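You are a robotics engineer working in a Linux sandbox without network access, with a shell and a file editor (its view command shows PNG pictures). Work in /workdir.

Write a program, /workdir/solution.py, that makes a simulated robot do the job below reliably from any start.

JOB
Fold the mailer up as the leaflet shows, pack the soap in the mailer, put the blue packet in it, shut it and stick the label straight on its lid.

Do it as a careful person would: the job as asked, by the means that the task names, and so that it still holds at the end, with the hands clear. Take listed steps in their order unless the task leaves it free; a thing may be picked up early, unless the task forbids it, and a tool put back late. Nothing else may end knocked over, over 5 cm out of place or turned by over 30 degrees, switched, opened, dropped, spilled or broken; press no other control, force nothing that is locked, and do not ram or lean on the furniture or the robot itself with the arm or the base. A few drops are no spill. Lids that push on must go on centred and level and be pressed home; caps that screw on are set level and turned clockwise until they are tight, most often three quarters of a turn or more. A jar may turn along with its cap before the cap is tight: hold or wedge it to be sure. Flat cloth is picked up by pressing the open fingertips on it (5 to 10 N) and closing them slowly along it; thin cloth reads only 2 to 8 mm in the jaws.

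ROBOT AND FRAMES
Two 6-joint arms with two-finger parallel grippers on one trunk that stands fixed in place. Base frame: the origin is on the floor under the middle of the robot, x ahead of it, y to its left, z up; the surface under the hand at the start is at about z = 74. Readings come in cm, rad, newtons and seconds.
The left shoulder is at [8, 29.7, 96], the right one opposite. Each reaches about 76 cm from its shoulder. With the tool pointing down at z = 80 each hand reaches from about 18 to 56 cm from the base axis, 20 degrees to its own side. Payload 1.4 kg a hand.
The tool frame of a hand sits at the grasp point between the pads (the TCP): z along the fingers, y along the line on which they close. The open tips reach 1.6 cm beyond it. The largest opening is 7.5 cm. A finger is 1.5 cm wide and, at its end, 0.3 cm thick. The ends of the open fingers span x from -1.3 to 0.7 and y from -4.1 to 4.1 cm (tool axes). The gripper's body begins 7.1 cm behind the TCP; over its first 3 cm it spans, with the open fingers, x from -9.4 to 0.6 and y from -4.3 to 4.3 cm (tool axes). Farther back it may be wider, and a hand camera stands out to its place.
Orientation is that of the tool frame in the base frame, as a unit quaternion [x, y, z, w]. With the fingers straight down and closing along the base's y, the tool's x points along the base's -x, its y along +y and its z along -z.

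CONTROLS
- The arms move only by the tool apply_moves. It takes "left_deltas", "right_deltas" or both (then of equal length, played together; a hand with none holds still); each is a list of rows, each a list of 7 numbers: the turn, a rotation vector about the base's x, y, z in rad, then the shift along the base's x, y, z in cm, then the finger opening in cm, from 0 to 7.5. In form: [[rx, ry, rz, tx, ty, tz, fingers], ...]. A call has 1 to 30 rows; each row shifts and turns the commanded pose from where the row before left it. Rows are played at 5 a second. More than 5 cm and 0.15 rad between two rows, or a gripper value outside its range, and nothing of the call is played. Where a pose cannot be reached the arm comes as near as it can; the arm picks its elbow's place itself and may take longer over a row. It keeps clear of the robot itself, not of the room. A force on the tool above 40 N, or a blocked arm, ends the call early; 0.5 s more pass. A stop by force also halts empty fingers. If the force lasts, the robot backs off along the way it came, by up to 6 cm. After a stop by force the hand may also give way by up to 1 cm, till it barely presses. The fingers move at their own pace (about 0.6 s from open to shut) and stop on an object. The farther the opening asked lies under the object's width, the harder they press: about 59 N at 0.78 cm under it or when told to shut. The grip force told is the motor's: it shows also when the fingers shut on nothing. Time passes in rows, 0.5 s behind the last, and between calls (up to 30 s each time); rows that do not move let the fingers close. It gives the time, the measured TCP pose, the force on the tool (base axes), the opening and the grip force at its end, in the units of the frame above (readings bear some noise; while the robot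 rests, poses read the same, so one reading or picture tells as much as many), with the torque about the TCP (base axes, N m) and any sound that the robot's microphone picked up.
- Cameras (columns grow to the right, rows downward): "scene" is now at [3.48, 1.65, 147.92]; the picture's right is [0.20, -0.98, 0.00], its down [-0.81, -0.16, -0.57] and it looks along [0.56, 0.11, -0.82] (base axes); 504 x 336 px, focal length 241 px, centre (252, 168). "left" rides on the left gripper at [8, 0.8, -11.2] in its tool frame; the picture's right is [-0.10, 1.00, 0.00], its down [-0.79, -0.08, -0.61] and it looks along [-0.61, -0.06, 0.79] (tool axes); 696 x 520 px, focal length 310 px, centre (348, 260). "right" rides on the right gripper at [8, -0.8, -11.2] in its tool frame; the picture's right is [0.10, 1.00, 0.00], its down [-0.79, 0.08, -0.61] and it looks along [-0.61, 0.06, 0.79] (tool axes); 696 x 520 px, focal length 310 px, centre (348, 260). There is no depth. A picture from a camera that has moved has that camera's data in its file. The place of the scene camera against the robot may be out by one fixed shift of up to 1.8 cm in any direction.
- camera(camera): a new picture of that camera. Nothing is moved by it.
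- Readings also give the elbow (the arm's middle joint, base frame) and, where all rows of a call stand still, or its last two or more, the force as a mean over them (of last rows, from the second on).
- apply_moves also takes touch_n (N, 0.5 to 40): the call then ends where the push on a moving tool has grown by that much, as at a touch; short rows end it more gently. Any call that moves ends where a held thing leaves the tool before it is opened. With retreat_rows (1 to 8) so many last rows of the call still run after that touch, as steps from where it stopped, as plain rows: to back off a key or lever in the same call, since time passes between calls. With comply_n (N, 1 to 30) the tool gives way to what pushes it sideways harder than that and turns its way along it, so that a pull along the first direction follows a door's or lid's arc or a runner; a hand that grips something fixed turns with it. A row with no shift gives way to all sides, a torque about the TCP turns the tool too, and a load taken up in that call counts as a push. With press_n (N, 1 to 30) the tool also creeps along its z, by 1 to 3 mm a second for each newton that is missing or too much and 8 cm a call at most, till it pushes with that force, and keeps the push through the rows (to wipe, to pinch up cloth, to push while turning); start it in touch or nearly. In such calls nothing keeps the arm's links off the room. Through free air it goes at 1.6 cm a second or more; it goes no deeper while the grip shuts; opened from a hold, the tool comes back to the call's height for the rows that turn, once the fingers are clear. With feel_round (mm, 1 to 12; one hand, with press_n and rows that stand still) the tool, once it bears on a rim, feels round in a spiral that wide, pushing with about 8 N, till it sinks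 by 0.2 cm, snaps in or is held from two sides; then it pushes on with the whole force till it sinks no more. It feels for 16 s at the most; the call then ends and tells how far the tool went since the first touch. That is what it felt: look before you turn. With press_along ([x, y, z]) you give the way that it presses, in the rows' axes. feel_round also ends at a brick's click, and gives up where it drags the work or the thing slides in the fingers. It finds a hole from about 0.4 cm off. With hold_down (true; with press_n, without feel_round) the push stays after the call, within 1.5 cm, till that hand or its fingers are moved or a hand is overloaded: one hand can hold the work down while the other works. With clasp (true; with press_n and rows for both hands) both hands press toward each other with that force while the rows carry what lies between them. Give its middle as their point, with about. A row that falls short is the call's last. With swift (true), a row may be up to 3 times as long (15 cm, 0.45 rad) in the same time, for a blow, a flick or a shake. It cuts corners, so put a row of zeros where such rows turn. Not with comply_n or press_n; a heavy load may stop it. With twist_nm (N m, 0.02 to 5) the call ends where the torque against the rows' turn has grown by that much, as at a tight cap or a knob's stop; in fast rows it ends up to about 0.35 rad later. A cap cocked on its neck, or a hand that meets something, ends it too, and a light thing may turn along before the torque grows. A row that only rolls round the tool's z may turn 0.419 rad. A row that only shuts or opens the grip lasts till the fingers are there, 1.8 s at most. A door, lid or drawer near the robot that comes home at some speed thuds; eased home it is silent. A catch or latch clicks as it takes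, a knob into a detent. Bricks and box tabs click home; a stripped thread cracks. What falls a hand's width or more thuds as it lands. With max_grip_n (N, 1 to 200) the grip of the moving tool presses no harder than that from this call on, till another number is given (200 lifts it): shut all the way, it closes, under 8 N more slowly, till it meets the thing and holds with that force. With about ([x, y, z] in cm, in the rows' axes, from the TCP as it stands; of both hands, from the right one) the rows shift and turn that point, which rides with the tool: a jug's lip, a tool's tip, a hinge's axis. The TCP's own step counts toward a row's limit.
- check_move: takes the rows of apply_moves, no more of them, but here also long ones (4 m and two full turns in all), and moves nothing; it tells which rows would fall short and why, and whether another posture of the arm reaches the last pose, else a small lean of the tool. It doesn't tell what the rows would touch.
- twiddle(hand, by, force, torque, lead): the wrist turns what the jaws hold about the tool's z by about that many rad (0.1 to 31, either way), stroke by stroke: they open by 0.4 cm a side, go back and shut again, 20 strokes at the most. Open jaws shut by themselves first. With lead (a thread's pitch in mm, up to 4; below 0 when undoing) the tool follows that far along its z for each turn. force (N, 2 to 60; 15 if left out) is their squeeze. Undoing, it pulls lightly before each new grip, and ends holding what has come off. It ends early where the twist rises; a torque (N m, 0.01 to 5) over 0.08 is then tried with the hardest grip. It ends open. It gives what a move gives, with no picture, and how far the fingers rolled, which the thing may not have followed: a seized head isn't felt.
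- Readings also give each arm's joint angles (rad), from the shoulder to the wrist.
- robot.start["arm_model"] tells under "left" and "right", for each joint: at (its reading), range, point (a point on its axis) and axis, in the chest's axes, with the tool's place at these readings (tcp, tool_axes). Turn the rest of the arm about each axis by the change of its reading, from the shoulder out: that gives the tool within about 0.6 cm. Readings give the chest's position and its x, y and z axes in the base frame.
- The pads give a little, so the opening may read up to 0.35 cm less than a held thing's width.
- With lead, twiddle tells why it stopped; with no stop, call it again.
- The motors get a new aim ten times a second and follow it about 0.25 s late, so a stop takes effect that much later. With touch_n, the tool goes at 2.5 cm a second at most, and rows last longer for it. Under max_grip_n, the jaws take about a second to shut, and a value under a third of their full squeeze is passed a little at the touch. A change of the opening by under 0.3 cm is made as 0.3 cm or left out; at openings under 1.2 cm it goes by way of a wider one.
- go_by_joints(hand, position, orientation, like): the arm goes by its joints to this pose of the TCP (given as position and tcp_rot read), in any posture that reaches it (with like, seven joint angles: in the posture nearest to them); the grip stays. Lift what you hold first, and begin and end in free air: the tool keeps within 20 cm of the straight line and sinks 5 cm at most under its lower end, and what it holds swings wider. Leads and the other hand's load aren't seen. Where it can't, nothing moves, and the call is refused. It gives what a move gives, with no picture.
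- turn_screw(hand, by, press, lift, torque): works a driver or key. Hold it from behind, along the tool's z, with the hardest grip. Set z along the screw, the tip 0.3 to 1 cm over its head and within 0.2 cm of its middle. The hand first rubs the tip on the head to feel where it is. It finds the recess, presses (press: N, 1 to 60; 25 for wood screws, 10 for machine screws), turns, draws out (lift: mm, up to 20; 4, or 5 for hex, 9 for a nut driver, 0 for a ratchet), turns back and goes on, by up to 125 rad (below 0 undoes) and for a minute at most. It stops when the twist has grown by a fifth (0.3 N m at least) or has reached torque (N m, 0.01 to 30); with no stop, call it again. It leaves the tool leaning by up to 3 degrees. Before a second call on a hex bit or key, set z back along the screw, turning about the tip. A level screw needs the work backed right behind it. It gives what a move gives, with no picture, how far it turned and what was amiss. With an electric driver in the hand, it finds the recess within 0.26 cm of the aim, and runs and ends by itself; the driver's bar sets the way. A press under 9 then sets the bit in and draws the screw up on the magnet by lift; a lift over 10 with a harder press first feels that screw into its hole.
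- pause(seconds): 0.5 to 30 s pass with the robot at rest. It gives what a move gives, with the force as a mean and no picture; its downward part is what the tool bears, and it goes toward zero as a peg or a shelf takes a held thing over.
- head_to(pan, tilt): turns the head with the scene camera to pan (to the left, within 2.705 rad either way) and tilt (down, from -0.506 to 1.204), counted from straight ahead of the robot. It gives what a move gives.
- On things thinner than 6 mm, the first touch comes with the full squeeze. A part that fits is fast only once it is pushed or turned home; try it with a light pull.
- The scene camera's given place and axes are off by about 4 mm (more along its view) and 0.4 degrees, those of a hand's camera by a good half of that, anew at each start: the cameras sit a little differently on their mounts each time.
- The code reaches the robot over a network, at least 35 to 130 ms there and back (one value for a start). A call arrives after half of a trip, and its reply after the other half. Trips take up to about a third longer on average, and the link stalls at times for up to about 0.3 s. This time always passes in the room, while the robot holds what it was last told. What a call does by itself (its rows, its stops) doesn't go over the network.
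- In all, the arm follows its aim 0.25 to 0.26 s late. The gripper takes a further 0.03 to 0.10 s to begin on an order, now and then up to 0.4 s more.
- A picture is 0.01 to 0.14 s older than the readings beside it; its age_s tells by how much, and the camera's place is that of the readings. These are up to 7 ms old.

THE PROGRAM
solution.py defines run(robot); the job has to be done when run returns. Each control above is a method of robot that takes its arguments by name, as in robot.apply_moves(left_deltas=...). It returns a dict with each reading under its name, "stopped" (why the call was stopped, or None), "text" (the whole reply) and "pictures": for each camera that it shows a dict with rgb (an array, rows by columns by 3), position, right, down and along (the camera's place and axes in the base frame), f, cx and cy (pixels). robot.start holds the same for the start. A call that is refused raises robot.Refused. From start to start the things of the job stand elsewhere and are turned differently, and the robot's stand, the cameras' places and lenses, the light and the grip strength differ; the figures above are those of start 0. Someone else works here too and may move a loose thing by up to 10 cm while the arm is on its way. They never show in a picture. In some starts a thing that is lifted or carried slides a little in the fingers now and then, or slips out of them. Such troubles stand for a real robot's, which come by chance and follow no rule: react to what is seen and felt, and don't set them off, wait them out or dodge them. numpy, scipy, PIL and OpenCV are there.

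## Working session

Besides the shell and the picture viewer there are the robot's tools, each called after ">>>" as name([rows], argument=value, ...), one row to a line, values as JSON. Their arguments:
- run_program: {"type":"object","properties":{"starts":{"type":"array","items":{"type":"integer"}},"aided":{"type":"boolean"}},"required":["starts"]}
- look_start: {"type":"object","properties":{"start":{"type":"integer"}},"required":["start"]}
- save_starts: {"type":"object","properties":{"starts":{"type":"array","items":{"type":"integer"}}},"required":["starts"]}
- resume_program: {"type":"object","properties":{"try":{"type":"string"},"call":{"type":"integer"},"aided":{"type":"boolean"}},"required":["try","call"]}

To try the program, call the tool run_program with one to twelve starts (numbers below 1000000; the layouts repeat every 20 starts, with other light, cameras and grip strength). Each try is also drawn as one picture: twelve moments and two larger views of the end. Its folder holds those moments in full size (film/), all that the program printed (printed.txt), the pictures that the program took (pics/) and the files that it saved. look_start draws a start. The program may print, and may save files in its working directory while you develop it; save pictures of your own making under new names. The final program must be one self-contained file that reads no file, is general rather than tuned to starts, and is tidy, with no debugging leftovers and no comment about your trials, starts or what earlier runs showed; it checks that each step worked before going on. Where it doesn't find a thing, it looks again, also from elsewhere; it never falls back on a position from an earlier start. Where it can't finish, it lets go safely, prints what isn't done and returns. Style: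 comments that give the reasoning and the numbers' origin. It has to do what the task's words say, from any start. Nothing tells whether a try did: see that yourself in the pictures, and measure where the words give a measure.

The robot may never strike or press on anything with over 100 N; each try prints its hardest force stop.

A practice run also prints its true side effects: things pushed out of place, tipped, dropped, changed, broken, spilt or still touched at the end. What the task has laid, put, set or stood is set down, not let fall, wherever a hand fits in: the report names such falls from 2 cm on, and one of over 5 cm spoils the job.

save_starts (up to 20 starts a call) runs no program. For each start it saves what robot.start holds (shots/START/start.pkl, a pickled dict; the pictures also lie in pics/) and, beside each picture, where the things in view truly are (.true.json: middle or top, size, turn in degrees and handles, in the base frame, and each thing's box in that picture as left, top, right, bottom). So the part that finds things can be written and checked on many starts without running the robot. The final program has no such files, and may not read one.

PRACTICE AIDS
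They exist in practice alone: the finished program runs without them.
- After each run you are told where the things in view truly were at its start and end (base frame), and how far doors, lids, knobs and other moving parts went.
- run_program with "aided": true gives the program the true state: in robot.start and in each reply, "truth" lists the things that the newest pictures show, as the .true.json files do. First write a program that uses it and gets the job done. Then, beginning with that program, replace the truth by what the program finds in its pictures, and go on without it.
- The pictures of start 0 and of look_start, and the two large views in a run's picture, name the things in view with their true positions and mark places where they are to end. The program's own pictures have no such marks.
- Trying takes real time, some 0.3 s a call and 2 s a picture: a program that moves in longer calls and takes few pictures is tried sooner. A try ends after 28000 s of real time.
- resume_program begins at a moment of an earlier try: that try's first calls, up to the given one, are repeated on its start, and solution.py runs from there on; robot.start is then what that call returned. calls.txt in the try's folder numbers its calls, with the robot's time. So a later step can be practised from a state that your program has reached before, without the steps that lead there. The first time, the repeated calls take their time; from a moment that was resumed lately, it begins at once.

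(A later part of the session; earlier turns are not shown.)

```bash
cd /workdir; cat dev/lib/g_pack.py; cat dev/dbg.py
```

```text
# --------------------------------------------------------------------------- packing

# For each of the goods: its place in the mailer, which leaves 1 cm to spare beside the lid's
# wings, and the direction and the width across which it is gripped.
GOODS = {"soap": (shift(2.55, 0.2, CARD), 90, 5.2), "packet": (shift(-4.6, 0.2, CARD) @ rz(90), 0, 6.0)}
GENTLE = 7.5        # newtons: holds a light carton without denting it


def look_for(rig, name):
    """Find the soap, the packet or the feeder from the head, turning it if need be."""
    skip = [block for other, block in rig.blocks.items() if other != name and other not in GOODS]
    for pan in PANS:
        view = rig.overview(pan)
        place = find_feeder(view) if name == "feeder" else find_goods(view, name, skip=skip)
        if place is not None:
            rig.blocks[name] = Block(place, SIZES[name])
            return
    raise Failed(f"the {name} is not in sight")


def carrying_ways(name, place, goals):
    """(cost, way) options: the hand before and at the thing's place, and over and at a goal."""
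    _, across, width = GOODS[name]
    ways = []
    for yaw, pitch, lean in product((across, across + 180), range(-30, 46, 15), range(-10, 11, 5)):
        z = 0.45 + 0.8 * abs(np.sin(np.radians(pitch))) + width / 2 * abs(np.sin(np.radians(lean)))
        G = hand(0, 0, z, yaw, lean, pitch)[0]
        ways += [(0.02 * abs(pitch - 10) + 0.08 * abs(lean),
                  [(place @ G @ shift(z=-6), 7.5), (place @ G, 7.5),
                   (shift(z=7.5) @ goal @ G, width + 0.6), (goal @ G, width + 0.6)]) for goal in goals]
    return ways


def draw_near(rig, name, place):
    """Draw a thing that is too far away to be gripped toward the arm, under a fingertip."""
    arm = rig.left
    toward = unit((arm.foot - place[:3, 3]) * [1, 1, 0])
    yaw, top = np.degrees(np.arctan2(toward[1], toward[0])) + 90, at(place, SIZES[name][2] * UP)
    way = rig.choose(arm, [
        (0.03 * pitch, [moved(shift(*offset), hand(*top, yaw, 0, pitch, 0, TOE))
                        for offset in (3 * UP, 0.3 * UP, 10 * toward + 0.3 * UP)]) for pitch in range(20, 70, 5)])
    rig.travel(arm, *way[0])
    rig.go(arm, *way[1], speed=6)
    rig.follow({arm: [STAY] * 5 + way[2:]}, 4, press_n=3, press_along=[0, 0, -1])
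    rig.lift_off(arm)
    return shift(*9 * toward) @ place


def pick_up(rig, name, goals):
    """Take one of the goods with a grip that suits one of the goals. Returns the hand's pose there."""
    arm, width = rig.left, GOODS[name][2]
    place = rig.blocks.pop(name).frame
    for _ in range(7):
        try:
            (before, _), (grip, _), _, (goal, _) = rig.choose(arm, carrying_ways(name, place, goals))
        except Failed:
            place = draw_near(rig, name, place)
            continue
        rig.travel(arm, before, 7.5)
        seen = find_goods(rig.look(arm), name, Grid(place[:2, 3], (16, 16), 0.25))
        if seen is None:
            raise Failed(f"the {name} is no longer there")
        if abs(yaw_of(inv(place) @ seen)) > 90:
            seen = seen @ rz(180)
        if alike(place, seen, 0.25, 3):         # twice the same: it is not being moved
            break
        place = seen
    else:
        raise Failed(f"the {name} cannot be got at")
    rig.settle(arm, blend(before, grip, 0.5))
    if rig.feel(arm, grip, 6, 2.5):
        raise Failed(f"a finger came down on the {name}")
    rig.follow({arm: [(None, 0)] * 10}, max_grip_n=GENTLE)
    if abs(arm.gap - width) > 0.7:
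        raise Failed(f"the {name} was missed")
    arm.load = at(inv(grip), Block(place, SIZES[name]).corners())
    rig.go(arm, blend(before, grip, 0.4))
    return goal


def set_down(rig, name, goal):
    """Lower what the left hand carries until it stands, and let go."""
    arm, width = rig.left, GOODS[name][2]
    if abs(arm.gap - width) > 0.7:
        arm.load = NO_LOAD
        raise Failed(f"the {name} slipped out of the fingers")
    rig.feel(arm, shift(z=-0.5) @ goal, 4, 2.5)
    rig.follow({arm: [(None, width + 0.6)] * 2})
    arm.load = NO_LOAD
    rig.go(arm, shift(z=7.5) @ goal)


def is_packed(rig, view, name):
    frame = rig.mailer.frame
    seen = find_goods(view, name, Grid(frame[:2, 3], (12, 12), 0.25), CARD)
    return seen is not None and bool(np.all(np.abs(at(inv(frame), seen[:3, 3])[:2]) < (7.5, 4)))


def pack(rig, name):
    left = rig.left
    rig.rest(left)
    frame = rig.see(["lid"]).frame
    if is_packed(rig, rig.overview(), name):
        return
    look_for(rig, name)
    goal = inv(frame) @ pick_up(rig, name, [frame @ GOODS[name][0] @ rz(yaw) for yaw in (0, 180)])
    rig.travel(left, shift(z=7.5) @ frame @ goal, speed=15)
    goal = rig.see(["lid"]).frame @ goal
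    rig.travel(left, shift(z=7.5) @ goal, speed=15)
    set_down(rig, name, goal)
    if not is_packed(rig, rig.look(left), name):
        raise Failed(f"the {name} is not to be seen in the mailer")


# --------------------------------------------------------------------------- shutting

def lid_grip(gap=0, out=0):
    """The fingers round the upright lid, coming from the side across the flat wing."""
    return hand(6.3 + out, WALL_Y, 9.3 + 0.5 * out, 90, 0, 72, gap)


def fold_flaps(rig):
    """The right wing and the tuck flap, while the left hand steadies the lid."""
    left, right = rig.arms
    for _ in range(2):
        rig.see(["lid"])
        rig.approach(left, lid_grip(4, 7))
    rig.engage(left)
    rig.move(left, [lid_grip(4)], 8)
    rig.pinch(left, 40, "lid")
    rig.move(left, [moved(shift(z=-0.5), lid_grip())])
    rig.expect(dict(lid=0))
    for flap in ("wing+", "tuck"):
        fold_flap(rig, right, flap, ["lid"])
    rig.move(left, [lid_grip(), STAY, (None, 3), STAY, lid_grip(3, 8)], 8)
    left.anchor = None


def fold_last_wing(rig):
    take_front(rig, rig.right, 90, rig.sites["wing"])
    fold_flap(rig, rig.left, "wing+", ["lid"])
    rig.rest(rig.left)
    rig.carry(rig.right, front_grip(90), rig.sites["shut"])
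    leave_front(rig, rig.right, 90)


def wedge(lid, lean, gap, pitch=48, below=2.6):
    """The fingers over the fold of the tuck flap, the rear one this far down the back of the lid."""
    P = folded(dict(back=90, lid=lid))["lid"]
    return hand(*at(P, [1.5, TUCK_Y - below, 0]), 90, lean, pitch, gap, TOE, 1)


def wedge_entry(lid):
    """The open fingers above that fold, and then astride it."""
    astride = wedge(lid - 4, 20 - min(lid, 50), 3.6, below=2.3)
    return moved(shift(*at(rx(0.5 * lid), [0, 0.5, 4.5])), astride), astride


SHUT = {"lid": 90, "tuck": 90, "wing+": 90, "wing-": 90}


def shut_lid(rig):
    """Hold the tuck flap bent well in, so that it passes inside the front wall, and lower the lid."""
    right = rig.right
    for _ in range(2):
        lid = rig.see(["lid", "tuck"])["lid"]
        rig.approach(right, wedge_entry(lid)[0])
    rig.engage(right)
    rig.move(right, wedge_entry(lid)[1:], 5)
    # A gap of 2.3 cm bends the flap to 140 degrees. Bent more, it would no longer spring out
    # against the front wall, and that is what keeps the lid shut.
    rig.move(right, [wedge(lid, 2 + 18 * k - min(lid, 50), 2.3 + 1.3 * k) for k in (0.75, 0.5, 0.25, 0)],
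             5, max_grip_n=40)
    rig.move(right, [wedge(angle, max(2 - angle, -47), 2.3) for angle in range(10, 81, 10) if angle > lid], 5)
    # The hand rolls off the flap about its rear fingertip, and presses the lid home with 20 N.
    rig.move(right, [wedge(82, -38, 2.9), wedge(82, -28, 3.4, 40), wedge(82, -12, 5, 30), wedge(83, 2, 5, 15),
                     wedge(88, 2, 5, 15)], 5)
    for angle in range(92, 108, 3):
        if right.force[2] < 18:
            rig.move(right, [wedge(angle, 2, 5, 15), STAY], 1)
    rig.wait(5)
    rig.move(right, [moved(shift(z=8), wedge(90, 2, 5, 15))], 5)
    right.anchor = None
    if rig.see(["lid"], [SHUT, dict(lid=55), dict(lid=25)])["lid"] < 82:
        raise Failed("the lid did not stay shut")


# --------------------------------------------------------------------------- the label

LID_TOP = 5.6
ON_LID = shift(1.7, 0.15, LID_TOP)      # the label's middle, as the leaflet's view from above has it
HELD = 1.4                              # how much of its length is between the pads
LAY_SLOPE = 38                          # of the hand as it lays the label; flatter, the wrist meets the trunk


class LabelGrip:
    """The right hand's grip on the label's near end, in the label's frame.

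    finger is the one that goes underneath, and skew turns the hand in the label's plane.
    """

    def __init__(self, finger, skew):
        self.finger, self.skew = finger, skew

    def pose(self, y, z, slope, gap):
        """The lower fingertip at y, z from the near end, with the hand pointing down by slope."""
        return moved(shift(0, y - LABEL[1] / 2, z) @ rx(-slope) @ rz(self.skew),
                     hand(0, 0, 0, -90 * self.finger, 90 * self.finger, 0, gap, 0, self.finger))

    def raised(self, angle, slope=LAY_SLOPE, gap=0, radius=LABEL[1] - HELD):
        """The grip with the label raised by angle about its far end."""
        return self.pose(LABEL[1] - radius * np.cos(np.radians(angle)), radius * np.sin(np.radians(angle)), slope, gap)

    def peeling(self, slope):
        """The ways by which the lower finger hooks the free end, the fingers shut, and the label peels off."""
        c, s = 1.5 * np.cos(np.radians(slope)), 1.5 * np.sin(np.radians(slope))
        return ([self.pose(y, z, slope, 4) for y, z in ((c - 2.5, 1 - s), (c - 1, -s), (c + 0.1, -s), (HELD, 0))],
                [self.pose(HELD, 0.2, slope, gap) for gap in (3, 2, 1, 0, 0, 0, 0)],
                [self.raised(angle, slope, 0, radius)
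                 for angle, radius in ((14, 6.1), (29, 6.1), (43, 6.2), (52, 6.6), (54, 10))])

    def laying(self):
        """The hand over the lid, with the label's far end down, with all of it down, and drawn away."""
        return [moved(shift(z=2.5), self.raised(LAY_SLOPE)), self.raised(LAY_SLOPE), self.raised(8, gap=2),
                self.raised(5, gap=2, radius=9), self.raised(24, gap=2, radius=12)]


def lower_finger(rig):
    """The finger that the wrist's range lets pass under the label, as the feeder is turned."""
    x, y, _ = at(inv(rig.blocks["feeder"].frame), rig.right.foot)
    return 1 if np.degrees(np.arctan2(-x, -y)) > 28 else -1


def peel_label(rig):
    """Take the label off the feeder by the end that juts out. Returns the grip."""
    right, height = rig.right, SIZES["feeder"][2]
    for arm in rig.arms:
        rig.rest(arm)
    look_for(rig, "feeder")
    lid = rig.see().frame @ ON_LID
    label = rig.blocks["feeder"].frame @ inv(FEEDER_FROM_LABEL)
    for _ in range(4):
        options = {}
        for skew, slope in product(range(-15, 46, 10), range(45, 81, 5)):
            grip = LabelGrip(lower_finger(rig), lower_finger(rig) * skew)
            hook, _, peel = grip.peeling(slope)
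            options[grip, slope] = (0.03 * abs(slope - 60) + 0.02 * abs(skew - 15),
                                    placed(label @ shift(z=height), right, [hook[0], peel[-1]])
                                    + placed(lid, right, grip.laying()))
        way = rig.choose(right, options.values())
        grip, slope = next(key for key in options if options[key][1] is way)
        rig.travel(right, shift(z=2) @ way[0][0], 4)
        before, label = label, find_label(rig.look(right), label, height)
        if label is None:
            raise Failed("the label is not on the feeder")
        rig.blocks["feeder"].frame = label @ FEEDER_FROM_LABEL
        if alike(before, label, 0.3, 2):
            break
    right.anchor = label @ shift(z=height)
    hook, pinch, peel = grip.peeling(slope)
    rig.move(right, hook, 3)
    rig.move(right, pinch, 5, max_grip_n=30)
    rig.move(right, peel, 3)
    right.load = at(inv(grip.raised(0, 0)[0]), rectangle(LABEL))
    return grip


def label_slip(rig, grip):
    """How the label lies in the right hand, against how it should."""
    plane = rig.right.here @ inv(grip.raised(0, 0)[0])
    level = shift(z=TABLE)
    for look in (rig.overview, lambda: rig.look(rig.left)):
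        view = look()
        view.camera = level @ inv(plane) @ view.camera
        seen = find_label(view, level, -0.2)        # it droops a little
        if seen is not None:
            return np.eye(4) if alike(seen, level, 0.5, 2) else inv(level) @ seen
    rig.right.load = NO_LOAD
    raise Failed("the label is not in the hand")


def lay_label(rig):
    """Lay the label down from its far end. It clings to the right hand unless the left one pins it."""
    left, right = rig.arms
    grip = peel_label(rig)
    way = grip.laying()
    for _ in range(2):
        rig.travel(right, *placed(rig.mailer.frame @ ON_LID, right, way)[0], speed=12)
        label = rig.see().frame @ ON_LID
    *pins, (waiting, _) = rig.choose(left, [
        (0.03 * np.hypot(lean, pitch - 12), [moved(P, hand(0, y, 0, yaw, lean, pitch, 0, TOE))
                                             for P, y in ((label, 2.8), (label, 1), (shift(0, 5, 5) @ label, 2.8))])
        for yaw, lean, pitch in product(range(-180, 180, 20), range(-30, 31, 15), (12, 25, 38, 50))],
        beside=placed(label, right, way[1:]))
    rig.travel(left, waiting, 0)
    right.anchor = label @ inv(label_slip(rig, grip))
    rig.move(right, way[:2] + [grip.raised(angle) for angle in (29, 22, 15, 8)], 2.5)
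    for T, _ in pins:
        rig.follow({left: [(shift(z=0.8) @ left.here, 0), (shift(z=0.8) @ T, 0)]})
        rig.feel(left, shift(z=-1.2) @ T, 8, 2)
    rig.go(left, shift(z=-0.3) @ left.here)
    rig.move(right, [(None, 1), (None, 2), STAY])
    rig.move(right, way[3:], 3)
    right.load, right.anchor = NO_LOAD, None
    rig.follow({left: [(shift(z=0.8) @ left.here, 0), (waiting, 0)]})
    rig.rest(right)


def label_on_lid(rig):
    """The label's pose on the shut lid."""
    wanted = rig.see(["lid"], [SHUT, dict(lid=55)]).frame @ ON_LID
    if rig.mailer["lid"] < 82:
        raise Failed("the lid has come open")
    seen = find_label(rig.overview(), wanted, LID_TOP)
    if seen is None or not alike(seen, wanted, 1.5, 6):
        raise Failed("the label does not lie straight on the lid")
    return seen @ shift(z=LID_TOP)


def press_label(rig):
    """Dab the label down along its middle and at its corners; rubbing would drag the mailer."""
    left = rig.left
    rig.rest(left)
    label = label_on_lid(rig) @ shift(z=-CARD)
    points = [(1.4, 3.1), (-1.4, 3.1), (0, 1.9), (0, 0.6), (0, -0.6), (0, -1.9), (1.4, -3.1), (-1.4, -3.1)]
    way = rig.choose(left, [(cost, [(label @ shift(*point) @ inv(label) @ T, 0) for point in [(0, 0, 4)] + points])
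                            for cost, T in pressing(label, [(0, 0)])])
    rig.travel(left, *way[0])
    for T, _ in way[1:]:
        rig.follow({left: [(shift(z=1) @ left.here, 0), (shift(z=0.8) @ T, 0)]})
        rig.feel(left, shift(z=-1.2) @ T, 8, 2)
    rig.lift_off(left, 4)
    rig.rest(left)
    label_on_lid(rig)




# ======== DEBUG ========
import pickle, os, time, sys, traceback
np.set_printoptions(precision=2,suppress=True,linewidth=220)
DRY=False; RESUME=None; UNTIL=99; LAST={}; SEEN=set(); PATCH=None
def log(*a):
    a=[round(float(x),2) if isinstance(x,(float,np.floating)) else x for x in a]
    if DRY: return print(*a) if '!!' in str(a[0]) or DRY>1 else None
    with open('log.txt','a') as f: print(*a,file=f)
TN={'front wall':'front','back wall':'back','lid':'lid','tuck flap':'tuck'}
for _s,_t in(('right','+'),('left','-')):
    for _a,_b in(('front ear','front ear'),('back ear','back ear'),('lid wing','wing'),('outer wall','side'),('wall top','rim'),('inner wall','inner')): TN[_s+' '+_a]=_b+_t
def truth(reply):
    o={}; piv={}
    for t in reply.get('truth',[]):
        if t['name']=='mailer': o.update(x=t['centre'][0],y=t['centre'][1],yaw=t['yaw'],tilt=t['tilt'],z=round(t['centre'][2]-74.15,2))
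        elif t['name'][7:] in TN: o[TN[t['name'][7:]]]=t['now']; piv[TN[t['name'][7:]]]=t['pivot']
    if 'x' in o and len(piv)>3 and o['tilt']<2:
        pl=Mailer(0,0,0).changed({k:o[k] for k in piv}).placements(); A=[[0,0]]; B=[[o['x'],o['y']]]
        for k,p in piv.items():
            par,h,_=PANELS[k]; q=par; ok=True
            while q!='floor': ok&=q in piv; q=PANELS[q][0]
            if ok: A.append(at(pl[par],h[:3,3]+[0,15.435 if 'wing' in k else 7.8 if 'back ear' in k else -7.8 if 'front ear' in k else 0,0])[:2]); B.append(p[:2])
        A=np.array(A)@[1,1j]; B=np.array(B)@[1,1j]; r=np.sum((B-B.mean())*np.conj(A-A.mean()))+150*np.exp(1j*np.radians(o['yaw'])); r/=abs(r); c=B.mean()-r*A.mean()
        o.update(x=c.real,y=c.imag,yaw=np.degrees(np.angle(r)))
    return o
def ab(k): return k.replace('front ear','fe').replace('back ear','be')
def fmt(st): return ' '.join(f'{ab(k)}={v:.1f}' if k in('x','y','z','yaw') else f'{ab(k)}={v:.0f}' for k,v in sorted(st.items(),key=lambda kv:(kv[0] not in('x','y','yaw'),kv[0])) if abs(v)>(0.25 if k=='z' else 2.5) or k in('x','y'))
def where(skip=('follow','go','move','travel','approach','push','feel','settle','see','look','overview','<lambda>','rep','where','carry','pinch','press','lift_off','rest','choose','wait')):
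    f=sys._getframe(1); via=''
    while f.f_code.co_name in skip: via=f.f_code.co_name; f=f.f_back
    return f'{f.f_code.co_name}:{f.f_lineno-f.f_code.co_firstlineno} {via}'
def others(reply):
    return {t['name'].replace('blue ','').replace('label f','f'):(*t['centre'],t['yaw'],t['tilt']) for t in reply.get('truth') or [] if t['name'] in('soap','blue packet','label','label feeder')}
def changes(L):
    t=truth(L); c={k:v for k,v in t.items() if abs(v-LAST.get(k,0))>(0.35 if k in'xyz' else 1.9)}; LAST.update(c)
    o={k:v for k,v in others(L).items() if np.abs((np.array(v)-LAST.get(k,0))*[1,1,1,.15,.1]).max()>0.35}; LAST.update(o)
    return [f'{ab(k)}={v:.1f}' if k in'xyz' else f'{ab(k)}={v:.0f}' for k,v in c.items()]+[k+'='+','.join(f'{x:g}' for x in v) for k,v in o.items()]
def rep(rig,*arms):
    L=rig.reply; s=''
    for a in arms:
        d,w=step_between(a.command,a.reading); s+=' '+a.name[0].upper()
        if np.abs(d).max()>0.35: s+=' e'+','.join(f'{x:.1f}' for x in d)
        if np.abs(a.force).max()>3.5: s+=' F'+','.join(f'{x:.0f}' for x in a.force)
        if abs(a.gap-a.gap_command)>0.12: s+=f' g{a.gap}'
    log(f"{L.get('time'):.0f} {where()}{s} |",*changes(L))
class Spy:
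    def __init__(s,robot,n=0): s._r=robot; s.start=robot.start; s.Refused=robot.Refused; s.n=n; s.cam={}
    def __getattr__(s,k):
        f=getattr(s._r,k)
        def g(**kw):
            s.n+=1; r=f(**kw)
            if k=='camera': s.cam=r
            for l in r['text'].split('\n'):
                if l and not l.startswith(('left_','right_','left ','right ','time','chest','head')) and k!='camera' and 'changed by as much' not in l:
                    key=re.sub(r'[\d.]+','',l)[:60]; log('   TEXT',l[:70] if key in SEEN else l[:260]); SEEN.add(key)
            return r
        return g
def keep(rig,k):
    d={a:b for a,b in rig.__dict__.items() if a not in('robot','left','right','arms','mailer','blocks','reply')}
    pickle.dump(dict(n=rig.robot.n,d=d,ms=rig.mailer and rig.mailer.state,blocks={k:(b.frame,b.size) for k,b in rig.blocks.items()},reply={k:v for k,v in rig.reply.items() if k!='pictures'},arms={a.name:dict(a.__dict__) for a in rig.arms}),open(f'keep_{k}.pkl','wb'))
def restore(robot,path):
    d=pickle.load(open(path,'rb'))
    rig=Rig.__new__(Rig); rig.__dict__.update(d['d']); rig.robot=Spy(robot,d['n']); rig.reply=d['reply']; rig.mailer=Mailer(0,0,0).changed(d['ms']) if d['ms'] else None; rig.blocks={k:Block(*v) for k,v in d['blocks'].items()}
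    rig.left,rig.right=rig.arms=Arm.__new__(Arm),Arm.__new__(Arm)
    for a,n in zip(rig.arms,('left','right')): a.__dict__.update(d['arms'][n])
    return rig
def near(rig,arm,T,gap,n=3,skip=()):
    g=rig.gaps(arm,arm_balls(arm,T,gap)); B=np.vstack([HAND_BALLS,np.full((8,5),-30)])
    return f'slack {arm.slack(T):.2f} '+' '.join(f"{ab(k)}:{g[k].min():.1f}@{B[g[k].argmin(),0]:.0f},{TIP-B[g[k].argmin(),2]:.0f}" for k in sorted(g,key=lambda k:g[k].min()) [:n+len(skip)] if k not in skip)
_R={k:getattr(Rig,k) for k in('follow','see','look','overview','wait')}
def follow(s,ways,speed=10.0,**o):
    for arm,way in ways.items():
        worst=(9,'')
        for T,g in way:
            if T is None: continue
            g=arm.gap_command if g is None else g
            G=s.gaps(arm,arm_balls(arm,T,g)); G['table']=G['table'][len(HAND_BALLS)-24:]; G['trunk']=G['trunk']+.5; G['arm']=G['arm']+1
            for k in G:
                if k not in PANELS and not(k=='arm' and len(ways)>1): worst=min(worst,(G[k].min(),k))
            worst=min(worst,(10*arm.slack(T),'slack'))
        if worst[0]<0: log(f'   !! {arm.name} {worst[1]} {worst[0]:.1f}',where())
    r=_R['follow'](s,ways,speed,**o); rep(s,*ways); return r
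def wait(s,seconds=.5): _R['wait'](s,seconds); rep(s)
def store(rig,v,tag):
    pickle.dump(dict(png=cv2.imencode('.png',v.rgb.astype(np.uint8))[1],camera=v.camera,f=v.f,cx=v.centre[0]+.5,cy=v.centre[1]+.5,truth=rig.robot.cam.get('truth'),ms=rig.mailer and rig.mailer.state,table=rig.table,where=where(('store','look','overview','see','<lambda>'))),open(f'view_{rig.robot.n:03d}_{tag}.pkl','wb'))
    VIEWS.append((v,rig.robot.cam,f'{rig.robot.n}{tag[0]}')); return v
VIEWS=[]
def look(s,arm): return store(s,_R['look'](s,arm),arm.name)
def overview(s,pan=PANS[0]): return store(s,_R['overview'](s,pan),'scene')
def see(s,loose=(),guesses=({},)):
    VIEWS.clear(); t0=time.process_time()
    try: return _R['see'](s,loose,guesses)
    finally:
        t=truth(VIEWS[0][1]); t['rock']=t.get('tilt',0); m=s.mailer
        keys=['x','y','yaw',*dict.fromkeys([*loose,*(k for g in guesses for k in g)])]
        log(f'   SEE {where()[:-4]}',','.join(v[2] for v in VIEWS),*[f'{ab(k)}={m[k]:.{int(k in "xy")}f}'+(f'({wrap(m[k]-t[k]):+.{int(k in ("x","y","yaw"))}f})' if k in t and 'x' in t else '') for k in keys],f'mis={misfit(VIEWS[0][0],m):.3f} {time.process_time()-t0:.0f}s |',*changes(VIEWS[0][1]))
for _f in(follow,see,look,overview,wait): setattr(Rig,_f.__name__,_f)
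def _found(f):
    def g(view,*a,**k):
        r=f(view,*a,**k); log('   FIND',f.__name__[5:],a[0] if a and isinstance(a[0],str) else '',VIEWS[-1][2] if VIEWS else '',getattr(view,'score',0),None if r is None else np.round([r[0,3],r[1,3],yaw_of(r)],1),'|',*(changes(VIEWS[-1][1]) if VIEWS else ())); return r
    return g
def attempt(rig,name,step):
    k=[n for n,_ in STEPS].index(name)
    for t in range(1 if DRY else TRIES):
        if not DRY: keep(rig,f'{k}'+'bcdefg'[:t][-1:])
        log(f'STEP {k} {name} call {rig.robot.n} t={rig.reply["time"]:.0f} real={time.time()-T0:.0f}')
        try:
            step(rig); log('DONE',fmt({a:b for a,b in LAST.items() if np.isscalar(b)})); return True
        except (Failed,rig.robot.Refused) as why:
            log('!! TROUBLE',k,why,[f'{f.name}' for f in traceback.extract_tb(sys.exc_info()[2])[1:]],fmt({a:b for a,b in LAST.items() if np.isscalar(b)}))
            let_go(rig)
    return False
TRIES=3; T0=time.time()
def run(robot):
    global find_goods,find_label,find_feeder,T0
    T0=time.time(); find_goods,find_label,find_feeder=map(_found,(find_goods,find_label,find_feeder))
    try:
        rig=restore(robot,RESUME) if RESUME else Rig(Spy(robot)); k0=int(re.search(r'keep_(\d+)',RESUME)[1]) if RESUME else 0
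        if PATCH: PATCH(rig)
        for k,(name,step) in enumerate(STEPS):
            if k0<=k<=UNTIL:
                if not attempt(rig,name,step): return log('GAVE UP')
                if k==0: log('SITES',*[f'{n}={T[0,3]:.0f},{T[1,3]:.0f},{yaw_of(T):.0f}' for n,T in rig.sites.items()]); log('BLOCKS',*[f'{n}={b.frame[0,3]:.0f},{b.frame[1,3]:.0f},{yaw_of(b.frame):.0f}/'+'x'.join(f'{x:.0f}' for x in b.size) for n,b in rig.blocks.items()])
                if k==UNTIL: keep(rig,k+1); log('UNTIL call',rig.robot.n)
        log('END',rig.reply['time'],'real',round(time.time()-T0))
    except Exception: log('!! CRASH',''.join(traceback.format_exc().splitlines(True)[-8:]))
```

```bash
cd /workdir; cat dev/lg; dev/lg 34 4-7 170 057
```

```text
#!/usr/bin/env python3
"""lg START [steps a-b] [width] [run]: log of the last run on that start"""
import sys,glob,re
a=sys.argv[1:]; d=sorted(glob.glob(f'/workdir/runs/{int(a[3]):03d}_start{a[0]}' if len(a)>3 else f'/workdir/runs/*_start{a[0]}'))[-1]
r=[int(x) for x in (a[1].rstrip('f') if len(a)>1 else '0-99').split('-')]; w=int(a[2]) if len(a)>2 else 170; k=-1; seen=set()
for l in open(d+'/log.txt'):
    if l.startswith('STEP'):
        k=int(l.split()[1])
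        if k in seen and len(a)>1 and a[1].endswith('f'): k=-1
        seen.add(k)
    l=l.rstrip()
    if r[0]<=k<=r[-1] and not re.fullmatch(r'\d+ \S+ \w*( [LR])* \|',l): print(l[:w])
STEP 4 folding the left ears call 150 t=308 real=339
   SEE take_front:3 151s x=32.6(-0.4) y=4.7(+0.0) yaw=-94(-0.2) front=68(-16) back=84(+2) mis=0.000 0s |
   SEE take_front:3 154s,155r x=32.7(-0.3) y=4.8(+0.1) yaw=-94(+0.3) front=78(-6) back=84(+2) mis=0.000 0s |
323 take_front:10 pinch R g0.27 | front=90 back=80
325 take_front:11 carry R g0.27 | x=39.6 y=3.8 yaw=-90 front=84 back=85
326 take_front:12 move R F-2,-1,4 g0.27 |
327 fold_flap:5 approach L | back=82
   SEE fold_flap:6 162s,163l,164r x=38.8(-0.8) y=3.9(-0.0) yaw=-90(-0.6) back=81(-1) mis=0.013 0s |
333 fold_flap:10 move L | be-=136 back=76
342 fold_flap:14 move L | be-=80
   SEE fold_flap:16 169s,170l,171r x=39.1(-0.5) y=4.0(+0.1) yaw=-90(+0.0) back=76 be-=84(+4) mis=0.016 1s |
   SEE fold_flap:6 173s,174l,175r x=38.7(-0.9) y=4.0(+0.1) yaw=-90(-0.1) back=73(-3) mis=0.013 0s |
348 fold_flap:8 move L | fe-=2
353 fold_flap:10 move L | x=40.1 fe-=144
364 fold_flap:14 move L | fe-=85
   SEE fold_flap:16 180s,181l,182r x=39.5(-0.6) y=3.8(+0.2) yaw=-91(+0.1) back=77(+0) fe-=84(-1) mis=0.014 1s |
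DONE x=40.1 y=3.8 yaw=-89.9 back=76 be-=80 front=84 fe-=85 lid=4
STEP 5 folding the right ears call 184 t=367 real=440
   SEE take_front:3 185s,186l,187r x=39.5(-0.6) y=3.8(+0.2) yaw=-91(+0.2) front=80(-4) back=77 mis=0.014 0s |
   SEE take_front:3 189s,190l,191r x=39.6(-0.5) y=3.6(-0.0) yaw=-91(+0.2) front=80(-4) back=78(+2) mis=0.014 0s |
378 take_front:10 pinch L g0.27 | x=39.7 front=90
379 take_front:11 carry L g0.27 | front=84
380 take_front:12 move L e-0.1,0.1,0.4 F-2,3,11 g0.27 |
   SEE fold_flap:6 198s,199l,200r x=38.9(-0.7) y=3.8(-0.3) yaw=-90(+0.0) back=75(-1) mis=0.013 0s |
391 fold_flap:10 move R | be+=136 back=74
401 fold_flap:14 move R | be+=79
   SEE fold_flap:16 205s,206l,207r x=38.9(-0.8) y=3.9(-0.2) yaw=-90(-0.1) back=74 be+=84(+5) mis=0.014 1s |
   SEE fold_flap:6 209s,210l,211r x=38.7(-0.9) y=4.0(-0.1) yaw=-91(-0.9) back=74(-0) mis=0.009 0s |
407 fold_flap:8 move R | fe+=1
412 fold_flap:10 move R | fe+=141
422 fold_flap:14 move R | fe+=82
   SEE fold_flap:16 216s,217l,218r x=39.1(-0.7) y=3.9(-0.2) yaw=-89(-0.1) back=75(+1) fe+=84(+2) mis=0.016 1s |
DONE x=39.7 y=3.8 yaw=-89.9 back=74 be+=79 be-=80 front=84 fe+=82 fe-=85 lid=4
STEP 6 locking the right side call 218 t=422 real=543
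   SEE raise_side:7 220s,221l,222r x=38.9(-0.9) y=3.9(-0.2) yaw=-90(-0.3) front=84(+1) back=72(-1) mis=0.016 0s |
427 raise_side:9 move L g0.27 | y=4.7 tilt=13 z=3.9 front=74 side-=3
429 raise_side:10 move R | x=39.3 inner+=4 rim+=5 side+=9
431 raise_side:12 follow R L e-0.1,0.1,0.4 F-2,6,14 g0.27 | y=4.1 tilt=0 z=-0.1 inner+=8 front=91 rim+=9 side+=48 fe+=87
434 roll:3 move R e0.0,-0.4,0.1 | rim+=11 fe+=90 side+=90 be+=90
436 roll:3 move R | rim+=61 inner+=16 be+=97
   SEE square_walls:8 231s,232l,233r x=39.0(-0.6) y=4.3(+0.2) yaw=-90(-0.2) front=89(-1) back=74 side+=91(+0) rim+=71(+8) inner+=11(-4) mis=0.013 1s | rim+=63
444 square_walls:12 move L | x=39.8 inner+=14 be-=77 be+=90
445 square_walls:14 move L F1,1,8 | side-=1
446 square_walls:14 move L F0,1,12 |
447 square_walls:15 press L F0,2,12 |
449 roll:3 move R e0.2,0.4,0.3 | rim+=99 inner+=19
451 roll:3 move R e0.4,0.8,0.4 | inner+=45
452 lock_side:9 move R e0.2,0.8,0.3 | inner+=56
   TEXT stopped in row 2 (right hand): the held thing left the tool; the commanded pose is now the measured one
453 lock_side:9 move R | inner+=64 rim+=96
   TEXT stopped in row 3 (right hand): the held thing left the tool; the comma
454 lock_side:9 move R | inner+=107 rim+=70
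456 lock_side:10 move R g0.91 | inner+=109
458 lock_side:13 move R e0.2,0.2,0.4 F-2,-0,6 g0.95 | inner+=103 rim+=77
   TEXT heard: click
459 lock_side:13 move R e0.2,0.2,0.5 F-2,-1,10 g0.95 | inner+=100 rim+=81
463 first_side:12 move R g0.91 | fe-=82
DONE x=39.8 y=4.1 yaw=-89.9 back=74 be+=90 be-=77 front=91 fe+=90 fe-=82 inner+=100 lid=4 rim+=81 side+=90
STEP 7 locking the left side call 252 t=464 real=619
470 second_side:3 approach L | back=88
470 second_side:4 carry R g0.91 |
   SEE raise_side:7 256s,257l,258r x=39.1(-0.6) y=4.0(+0.1) yaw=-90(+0.2) mis=0.018 0s |
474 raise_side:9 move R g0.91 | y=3.7 tilt=8 z=1.2
476 raise_side:10 move L | inner-=3 rim-=4 side-=8
478 raise_side:12 follow L R F-0,-1,4 g0.91 | tilt=2 z=0.2 inner-=9 rim-=12 side-=44 fe-=86
480 roll:3 move L | tilt=0 rim-=14 side-=90 fe-=90 be-=90
482 roll:3 move L | rim-=99 inner-=14
484 roll:3 move L e0.3,-0.8,0.4 g4.67 | inner-=40
485 lock_side:9 move L e0.0,-0.7,0.2 | y=4.1 inner-=51
486 lock_side:9 move L e0.0,-0.5,0.3 F-1,-0,4 | inner-=63
   TEXT stopped in row 2 (left hand): the held thing left the tool; the commanded pose is now the measured one
488 lock_side:9 move L | inner-=106 rim-=71
490 lock_side:10 move L g0.87 | inner-=109
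491 lock_side:13 move L e0.0,0.0,0.4 F-2,0,13 g0.87 |
   TEXT heard: click
492 lock_side:13 move L e0.0,0.1,0.7 F-7,1,25 g0.91 | inner-=100 rim-=81
494 lock_side:14 move L e0.1,0.0,0.9 |
504 second_side:11 carry R g0.91 | y=2.0
DONE x=39.8 y=2.0 yaw=-89.9 back=88 be+=90 be-=90 front=91 fe+=90 fe-=90 inner+=100 inner-=100 lid=4 rim+=81 rim-=81 side+=90 side-=90
```

```bash
cd /workdir; dev/lg 22 5-6 170 057
```

```text
STEP 5 folding the right ears call 166 t=352 real=428
   SEE take_front:3 167s,168l,169r x=39.1(+1.4) y=4.2(-0.1) yaw=-91(+0.0) front=81(-3) back=77 mis=0.000 0s |
   SEE take_front:3 171s,172l,173r x=39.3(+1.6) y=3.9(-0.3) yaw=-91(+0.0) front=80(-4) back=78 mis=0.000 0s |
363 take_front:10 pinch L g0.25 | front=90
364 take_front:11 carry L g0.28 | y=8.1 front=83
365 take_front:12 move L F-2,3,12 g0.28 |
   SEE fold_flap:6 180s,181l,182r x=38.9(+1.5) y=7.6(-0.5) yaw=-89(+0.4) back=73(-2) mis=0.000 0s |
378 fold_flap:10 move R | be+=139
387 fold_flap:14 move R | be+=82
   SEE fold_flap:16 187s,188l,189r x=39.0(+1.5) y=7.6(-0.5) yaw=-89(+0.2) back=75(+1) be+=84(+2) mis=0.000 1s |
   SEE fold_flap:6 191s,192l,193r x=38.8(+1.3) y=7.8(-0.3) yaw=-90(-0.5) back=76(+2) mis=0.000 0s |
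394 fold_flap:8 move R | fe+=5
398 fold_flap:10 move R | fe+=143
409 fold_flap:14 move R | fe+=84
   SEE fold_flap:16 198s,199l,200r x=39.3(+1.6) y=7.7(-0.4) yaw=-89(-0.3) back=77(+2) fe+=84(-0) mis=0.000 1s |
DONE x=37.4 y=8.1 yaw=-89.9 back=76 be+=82 be-=78 front=83 fe+=84 fe-=84 lid=4
STEP 6 locking the right side call 200 t=409 real=541
   SEE raise_side:7 202s,203l,204r x=39.2(+1.5) y=7.6(-0.5) yaw=-89(-0.2) front=81(-3) back=75(+1) mis=0.000 1s |
415 raise_side:9 move L g0.25 | y=8.9 tilt=13 z=4.0 front=74 side-=2
417 raise_side:10 move R | inner+=4 rim+=4 side+=8
420 raise_side:12 follow R e0.0,-0.4,0.1 L F-0,4,8 g0.28 | y=8.2 tilt=0 z=0.1 inner+=8 front=91 rim+=9 side+=47 fe+=86
422 roll:3 move R e0.0,-0.4,0.1 | inner+=10 rim+=12 side+=90 fe+=90 be+=90
424 roll:3 move R e0.0,-0.4,0.2 | rim+=62 inner+=18 be+=97
   SEE square_walls:8 213s,214l,215r x=39.2(+1.6) y=8.1(-0.2) yaw=-90(+0.1) front=88(-2) back=75 side+=91(+1) rim+=75(+12) inner+=21(+5) mis=0.000 1s |
431 square_walls:11 settle L | inner+=16
432 square_walls:11 settle L | rim+=64
434 square_walls:12 move L e-0.4,0.0,0.3 F-2,0,5 | be-=75 be+=94
435 square_walls:14 move L e-0.4,0.1,0.3 F1,0,6 | be+=90
436 square_walls:14 move L e-0.2,0.2,0.4 F-0,0,11 g2.83 | be-=78
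438 square_walls:15 press L e-0.2,0.2,0.4 F-1,1,10 g2.83 |
440 roll:3 move R | rim+=99 inner+=20
441 roll:3 move R e0.4,0.8,0.3 | inner+=44
443 lock_side:9 move R e0.2,0.7,0.2 | inner+=56
   TEXT stopped in row 2 (right hand): the held thing left the tool; the commanded pose is now the measured one
445 lock_side:9 move R | inner+=85 side+=88 rim+=78
446 lock_side:9 move R | inner+=102 rim+=72
449 lock_side:10 move R g1.27 |
450 lock_side:13 move R F-3,0,7 g1.27 |
452 lock_side:13 move R e0.2,0.2,0.6 F-2,0,10 g1.29 |
453 lock_side:13 move R e0.3,0.2,0.6 F-1,-0,8 g1.29 |
454 lock_side:14 move R | be-=76
456 lock_side:15 move R | fe-=80 be-=73
459 lock_side:10 move R g0.87 | inner+=110 rim+=70
460 lock_side:13 move R F-1,-0,9 g0.87 |
462 lock_side:13 move R e-0.0,-0.2,0.7 F-5,-2,17 g0.87 |
463 lock_side:13 move R e-0.1,-0.2,1.1 F-8,-3,27 g0.87 |
464 lock_side:14 move R | inner+=104
468 lock_side:10 move R g0.94 | inner+=110
470 lock_side:13 move R g0.92 |
471 lock_side:13 move R F-1,-2,6 g0.94 |
472 lock_side:13 move R e0.1,-0.2,0.4 F-1,-2,6 g0.92 |
473 lock_side:14 move R | inner+=108
476 lock_side:9 move R | y=7.8
478 lock_side:10 move R g0.92 | tilt=2 inner+=110
480 lock_side:13 move R g0.92 | tilt=0 fe-=78 be-=71
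481 lock_side:13 move R F-1,-2,6 g0.92 |
482 lock_side:13 move R e0.0,-0.3,0.5 F-2,-1,9 g0.92 |
483 lock_side:14 move R | inner+=104
484 lock_side:15 move R | tilt=2
!! TROUBLE 6 a side wall did not click into the floor ['first_side', 'lock_side'] x=37.4 y=7.8 yaw=-89.9 back=76 be+=90 be-=71 front=91 fe+=90 fe-=78 inner+=104 lid=4 rim
488 let_go:11 follow L e0.1,-0.2,-0.4 g2.55 | y=7.4 inner+=100 back=84
491 let_go:11 follow R | x=33.7 y=6.8 tilt=0 inner+=103
498 let_go:15 rest L g2.55 | back=81
503 let_go:15 rest R | side-=0
STEP 6 locking the right side call 259 t=503 real=690
   SEE take_front:3 260s x=35.4(+1.7) y=6.3(-0.5) yaw=-88(+0.4) front=82 back=83 mis=0.000 0s |
512 take_front:7 travel L | yaw=-88
   SEE take_front:3 263s,264l x=35.3(+1.5) y=6.3(-0.5) yaw=-88(-0.3) front=87(-4) back=82(+1) mis=0.000 0s |
519 take_front:10 pinch L g0.28 | x=33.1 fe+=86 inner+=64 be+=82
520 take_front:11 carry L e-0.4,-0.2,0.1 g0.28 | x=36.9 y=8.1 front=85 back=78 fe+=84
521 take_front:12 move L e-0.4,-0.2,0.3 F-3,2,12 g0.28 |
524 raise_side:6 approach R e0.0,0.0,0.4 | yaw=-90 rim+=52 side+=52
   SEE raise_side:7 272s,273l,274r x=38.5(+1.6) y=7.5(-0.6) yaw=-90(+0.2) front=83(-2) back=79(+1) mis=0.021 0s |
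528 raise_side:9 move L g0.28 | y=9.1 tilt=12 z=3.6 front=74 side-=2
532 raise_side:12 follow R L e-0.0,-0.2,0.4 F-0,3,8 g0.28 | x=37.5 y=8.2 tilt=0 z=-0.1 front=91 fe+=87
537 leave_front:1 move L | fe+=84 front=85
540 square_walls:7 approach L | be+=80
   SEE square_walls:8 283s,284l,285r x=39.2(+1.7) y=8.0(-0.2) yaw=-90(+0.2) front=83(-2) back=78 side+=76(+26) rim+=82(+29) inner+=24(-40) mis=0.000 1s |
546 square_walls:14 move L | side+=50
547 square_walls:14 move L e0.4,-0.2,0.2 | fe-=83 front=89
549 square_walls:15 press L e0.3,-0.1,-1.3 | fe-=73
   TEXT the left forearm leant on something, up to 13 N
550 roll:3 move R e-0.4,-2.0,-0.5 F1,-4,3 | be-=62 inner+=57 side+=8 rim+=75 be+=69 back=76
   TEXT the left forearm leant on something, up to 14 N
552 roll:3 move R e-0.1,-0.5,-0.2 | fe+=87 inner+=89 side+=-0 rim+=81 be+=86
   TEXT the left forearm leant on something, up to 9 N
553 lock_side:9 move R | inner+=93 rim+=83 be+=82
   TEXT the left forearm leant on something, up to 9 N
554 lock_side:9 move R | inner+=95 side+=3
   TEXT the left forearm leant on something, up to 9 N
556 lock_side:9 move R e-0.0,-0.1,-0.4 | fe+=90 fe-=67 side+=9 front=84
558 lock_side:10 move R e-0.0,-0.1,-0.4 g0.25 | be-=58 fe-=64 inner+=92 rim+=77 be+=86
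559 lock_side:13 move R F0,-0,7 g0.25 |
560 lock_side:13 move R F-1,-1,9 g0.25 | front=87
562 lock_side:13 move R e0.4,-0.0,0.3 F0,-1,9 g0.25 | fe-=61 side+=6 rim+=75 front=93
563 lock_side:14 move R | y=7.5 side-=0 be-=53 inner+=95 side+=3 be+=83 front=89
564 lock_side:15 move R | inner+=81 side+=9 rim+=67 front=85
565 lock_side:9 move R | side+=16 inner+=66 rim+=56
567 lock_side:10 move R g0.3 | be-=59
568 lock_side:13 move R g0.3 | front=88
570 lock_side:13 move R F0,-1,4 g0.3 | y=7.8 front=93
571 lock_side:13 move R F-2,-1,6 g0.3 | side+=13
572 lock_side:14 move R | fe+=84 side+=9 rim+=53 front=86
573 lock_side:15 move R e-0.0,-0.2,-0.4 | side+=13 inner+=62
576 lock_side:10 move R e-0.1,-0.1,-0.4 g0.28 | fe+=90 side+=16
578 lock_side:13 move R F-1,0,4 g0.28 |
579 lock_side:13 move R F-1,0,4 g0.28 | front=92
580 lock_side:13 move R F-1,-1,10 g0.28 |
581 lock_side:14 move R | fe+=84 side+=11 rim+=51 front=86
582 lock_side:15 move R | side+=14
583 lock_side:9 move R | fe-=63
586 lock_side:10 move R g0.25 | fe+=90
587 lock_side:13 move R F0,-1,6 g0.25 |
588 lock_side:13 move R F0,-0,7 g0.25 | front=92
589 lock_side:13 move R e0.3,-0.2,0.4 F-3,-1,17 g0.25 |
590 lock_side:14 move R F-0,-1,4 | fe+=84 side+=8 front=86
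592 lock_side:15 move R e-0.0,-0.2,-0.4 | side+=14
!! TROUBLE 6 a side wall did not click into the floor ['first_side', 'lock_side'] x=37.5 y=7.8 yaw=-89.8 back=76 be+=83 be-=59 front=86 fe+=84 fe-=63 inner+=62 lid=4 rim+
595 let_go:11 follow L | be-=62 fe-=67
606 let_go:15 rest L | back=71
GAVE UP
```

```bash
cd /workdir; dev/lg 21 6f 150 057 | head -40
```

```text
STEP 6 locking the right side call 326 t=620 real=815
   SEE raise_side:7 328s,329l,330r x=43.5(-1.1) y=7.3(+0.2) yaw=-101(+0.7) front=84(-0) back=74(+1) mis=0.017 0s |
625 raise_side:9 move L g0.26 | x=44.7 y=8.0 tilt=12 z=3.6 front=73 side-=3
629 raise_side:12 follow R L F-1,3,6 g0.3 | y=7.1 tilt=0 z=-0.1 front=90
635 leave_front:1 move L | front=84
   SEE square_walls:8 339s,340l,341r x=43.9(-0.9) y=7.6(+0.5) yaw=-102(+0.6) front=83(-1) back=70(-3) side+=105(+104) rim+=63(+63) inner+=20 mis=0.094
643 square_walls:12 move L F-0,0,6 |
644 square_walls:14 move L | be-=74 front=86 back=84
645 square_walls:14 move L e0.4,-0.0,0.1 | fe-=87 front=91
647 square_walls:15 press L e0.4,-0.1,-0.2 F2,1,10 | front=93 back=82
657 lock_side:10 move R g0.22 | yaw=-100 fe+=88 be-=65
658 lock_side:13 move R e0.1,0.0,0.5 F-1,0,7 g0.22 |
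660 lock_side:13 move R e0.1,0.0,0.9 F-3,-2,12 g0.22 |
661 lock_side:13 move R e0.1,-0.1,1.2 F-5,-1,22 g0.22 |
663 lock_side:14 move R e0.1,0.0,1.5 |
667 lock_side:10 move R g0.3 | y=6.7
668 lock_side:13 move R e0.1,-0.0,0.5 F-0,0,5 g0.3 |
669 lock_side:13 move R e0.1,-0.0,0.7 F-2,-1,8 g0.3 |
671 lock_side:13 move R e0.2,-0.1,0.8 F-2,-1,8 g0.3 |
672 lock_side:14 move R e0.3,-0.0,0.9 |
677 lock_side:10 move R g0.26 | x=44.3 be-=63
678 lock_side:13 move R e0.1,-0.1,0.6 F-3,-2,6 g0.26 |
679 lock_side:13 move R e0.1,-0.1,1.0 F-3,-1,15 g0.26 |
680 lock_side:13 move R e0.1,-0.2,1.3 F-6,-2,21 g0.26 |
682 lock_side:14 move R e0.1,-0.1,1.6 | back=80
687 lock_side:10 move R g0.22 |
688 lock_side:13 move R e0.0,0.0,0.6 F-2,1,8 g0.22 |
689 lock_side:13 move R e0.1,-0.1,1.0 F-2,-1,14 g0.22 |
690 lock_side:13 move R e0.1,-0.1,1.3 F-5,-0,24 g0.22 |
692 lock_side:14 move R e0.1,-0.1,1.4 | fe+=82 be-=53 fe-=84 front=84
   TEXT the left forearm leant on something, up to 6 N
693 lock_side:15 move R | be-=48
!! TROUBLE 6 a side wall did not click into the floor ['first_side', 'lock_side'] x=44.3 y=6.7 yaw=-100.4 back=80 be+=84 be-=48 front=84 fe+=82 fe-=84
   TEXT the left forearm leant on something, up to 5 N
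696 let_go:11 follow L e-0.8,0.1,-0.7 | be-=62
```

```bash
cd /workdir; dev/lg 23 6-7 150 057 | grep -v lock_side | head -90
```

```text
STEP 6 locking the right side call 211 t=422 real=545
   SEE raise_side:7 213s,214l,215r x=39.3(+0.3) y=7.6(-0.5) yaw=-90(-0.0) front=80(-3) back=74(-1) mis=0.000 0s |
427 raise_side:9 move L g0.26 | y=8.9 tilt=12 z=3.6 front=74 side-=2
429 raise_side:10 move R | inner+=4 rim+=4 side+=8
432 raise_side:12 follow R L e0.2,-0.3,0.5 F-2,3,7 g0.26 | y=8.0 tilt=0 z=-0.1 front=90 inner+=-0 rim+=-0 side+=2
437 leave_front:1 move L | front=85
   SEE square_walls:8 224s,225l,226r x=39.3(+0.5) y=7.8(-0.1) yaw=-90(+0.1) front=83(-2) back=74 side+=107(+105) rim+=56(+56) inner+=20 mis=0.079 2s |
446 square_walls:12 move L F-1,1,5 |
447 square_walls:14 move L F-2,1,4 |
448 square_walls:14 move L e0.0,0.2,0.4 F-2,1,14 g2.81 |
450 square_walls:15 press L e0.0,0.1,0.4 F-2,1,11 g2.81 |
494 let_go:7 follow L e-0.0,0.2,0.4 F-2,2,22 | fe+=83 fe-=82 be-=75 front=84
498 let_go:11 follow L e0.1,-0.1,-0.5 | back=81
STEP 6 locking the right side call 271 t=514 real=675
   SEE take_front:3 272s x=39.5(+0.5) y=7.5(-0.2) yaw=-91(-0.3) front=82 back=80 mis=0.136 1s |
   SEE take_front:3 275s,276l x=39.4(+0.4) y=7.4(-0.3) yaw=-91(-0.2) front=79(-4) back=80(-1) mis=0.134 1s |
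531 take_front:10 pinch L g0.26 | front=90
532 take_front:11 carry L g0.26 | front=84
533 take_front:12 move L F-1,1,11 g0.26 |
   SEE raise_side:7 283s,284l,285r x=39.1(+0.4) y=7.5(-0.5) yaw=-89(+0.6) front=81(-3) back=78(-1) mis=0.131 1s |
540 raise_side:9 move L g0.26 | y=8.9 tilt=12 z=3.8 front=74 side-=2
541 raise_side:10 move R | inner+=2 rim+=3 side+=9
544 raise_side:12 follow R e-0.1,-0.4,0.2 L e-0.0,-0.2,0.4 F-0,3,9 g0.26 | y=8.1 tilt=0 z=-0.1 inner+=8 front=91 rim+=9 side+=47 fe+=87
546 roll:3 move R e0.0,-0.4,0.2 | rim+=11 fe+=90 side+=90 be+=90 back=78
548 roll:3 move R | rim+=48 inner+=30
   SEE square_walls:8 294s,295l,296r x=39.2(+0.4) y=8.1(-0.1) yaw=-90(+0.2) front=88 back=77 side+=90(-0) rim+=73(+24) inner+=22(-8) mis=0.000 1s |
557 square_walls:12 move L e-0.4,0.2,0.2 F-2,1,5 | be-=72
558 square_walls:14 move L F-1,2,7 |
559 square_walls:14 move L e-0.1,0.4,0.3 F0,2,12 g2.84 |
561 square_walls:15 press L e-0.1,0.4,0.4 F1,2,11 g2.84 | rim+=50
562 roll:3 move R | rim+=93 inner+=28
564 roll:3 move R e0.4,0.7,0.3 | inner+=46 rim+=99
   TEXT stopped in row 2 (right hand): the held thing left the tool; the commanded pose is now the measured one
   TEXT heard: click
596 first_side:12 move R g0.89 |
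597 first_side:13 lift_off L e-0.2,0.2,-0.4 g2.81 |
DONE x=38.8 y=7.6 yaw=-88.9 back=78 be+=90 be-=65 front=91 fe+=90 fe-=75 inner+=101 rim+=80 side+=90
STEP 7 locking the left side call 329 t=597 real=817
603 second_side:3 approach L | back=91
605 second_side:4 carry R g0.89 | y=4.3
   SEE raise_side:7 333s,334l,335r x=39.0(+0.5) y=4.1(-0.2) yaw=-89(+1.4) mis=0.000 0s |
609 raise_side:9 move R g0.89 | x=38.3 y=3.9 tilt=8 z=1.4
611 raise_side:10 move L | inner-=6 rim-=6 side-=6
613 raise_side:12 follow L R g0.92 | y=4.4 tilt=3 z=0.6 inner-=12 rim-=63 side-=10
616 roll:3 move L | x=38.7 tilt=1 z=0.1 side-=-1
618 roll:3 move L | rim-=29
620 roll:3 move L | inner-=-1
668 let_go:11 follow L | y=4.0 back=89
STEP 7 locking the left side call 376 t=681 real=960
!! CRASH     ~~~~~~~~~^^^^^^^^^^^^^^^^^^^^^^^^^^^^^^^^^^^^^^^^^
  File "solution.py", line 1054, in carry
    self.mailer = self.mailer.moved(site @ inv(arm.anchor) @ self.mailer.frame)
                                           ~~~^^^^^^^^^^^^
  File "solution.py", line 62, in inv
    return pose(T[:3, :3].T, -T[:3, :3].T @ T[:3, 3])
                ~^^^^^^^^
TypeError: 'NoneType' object is not subscriptable
```

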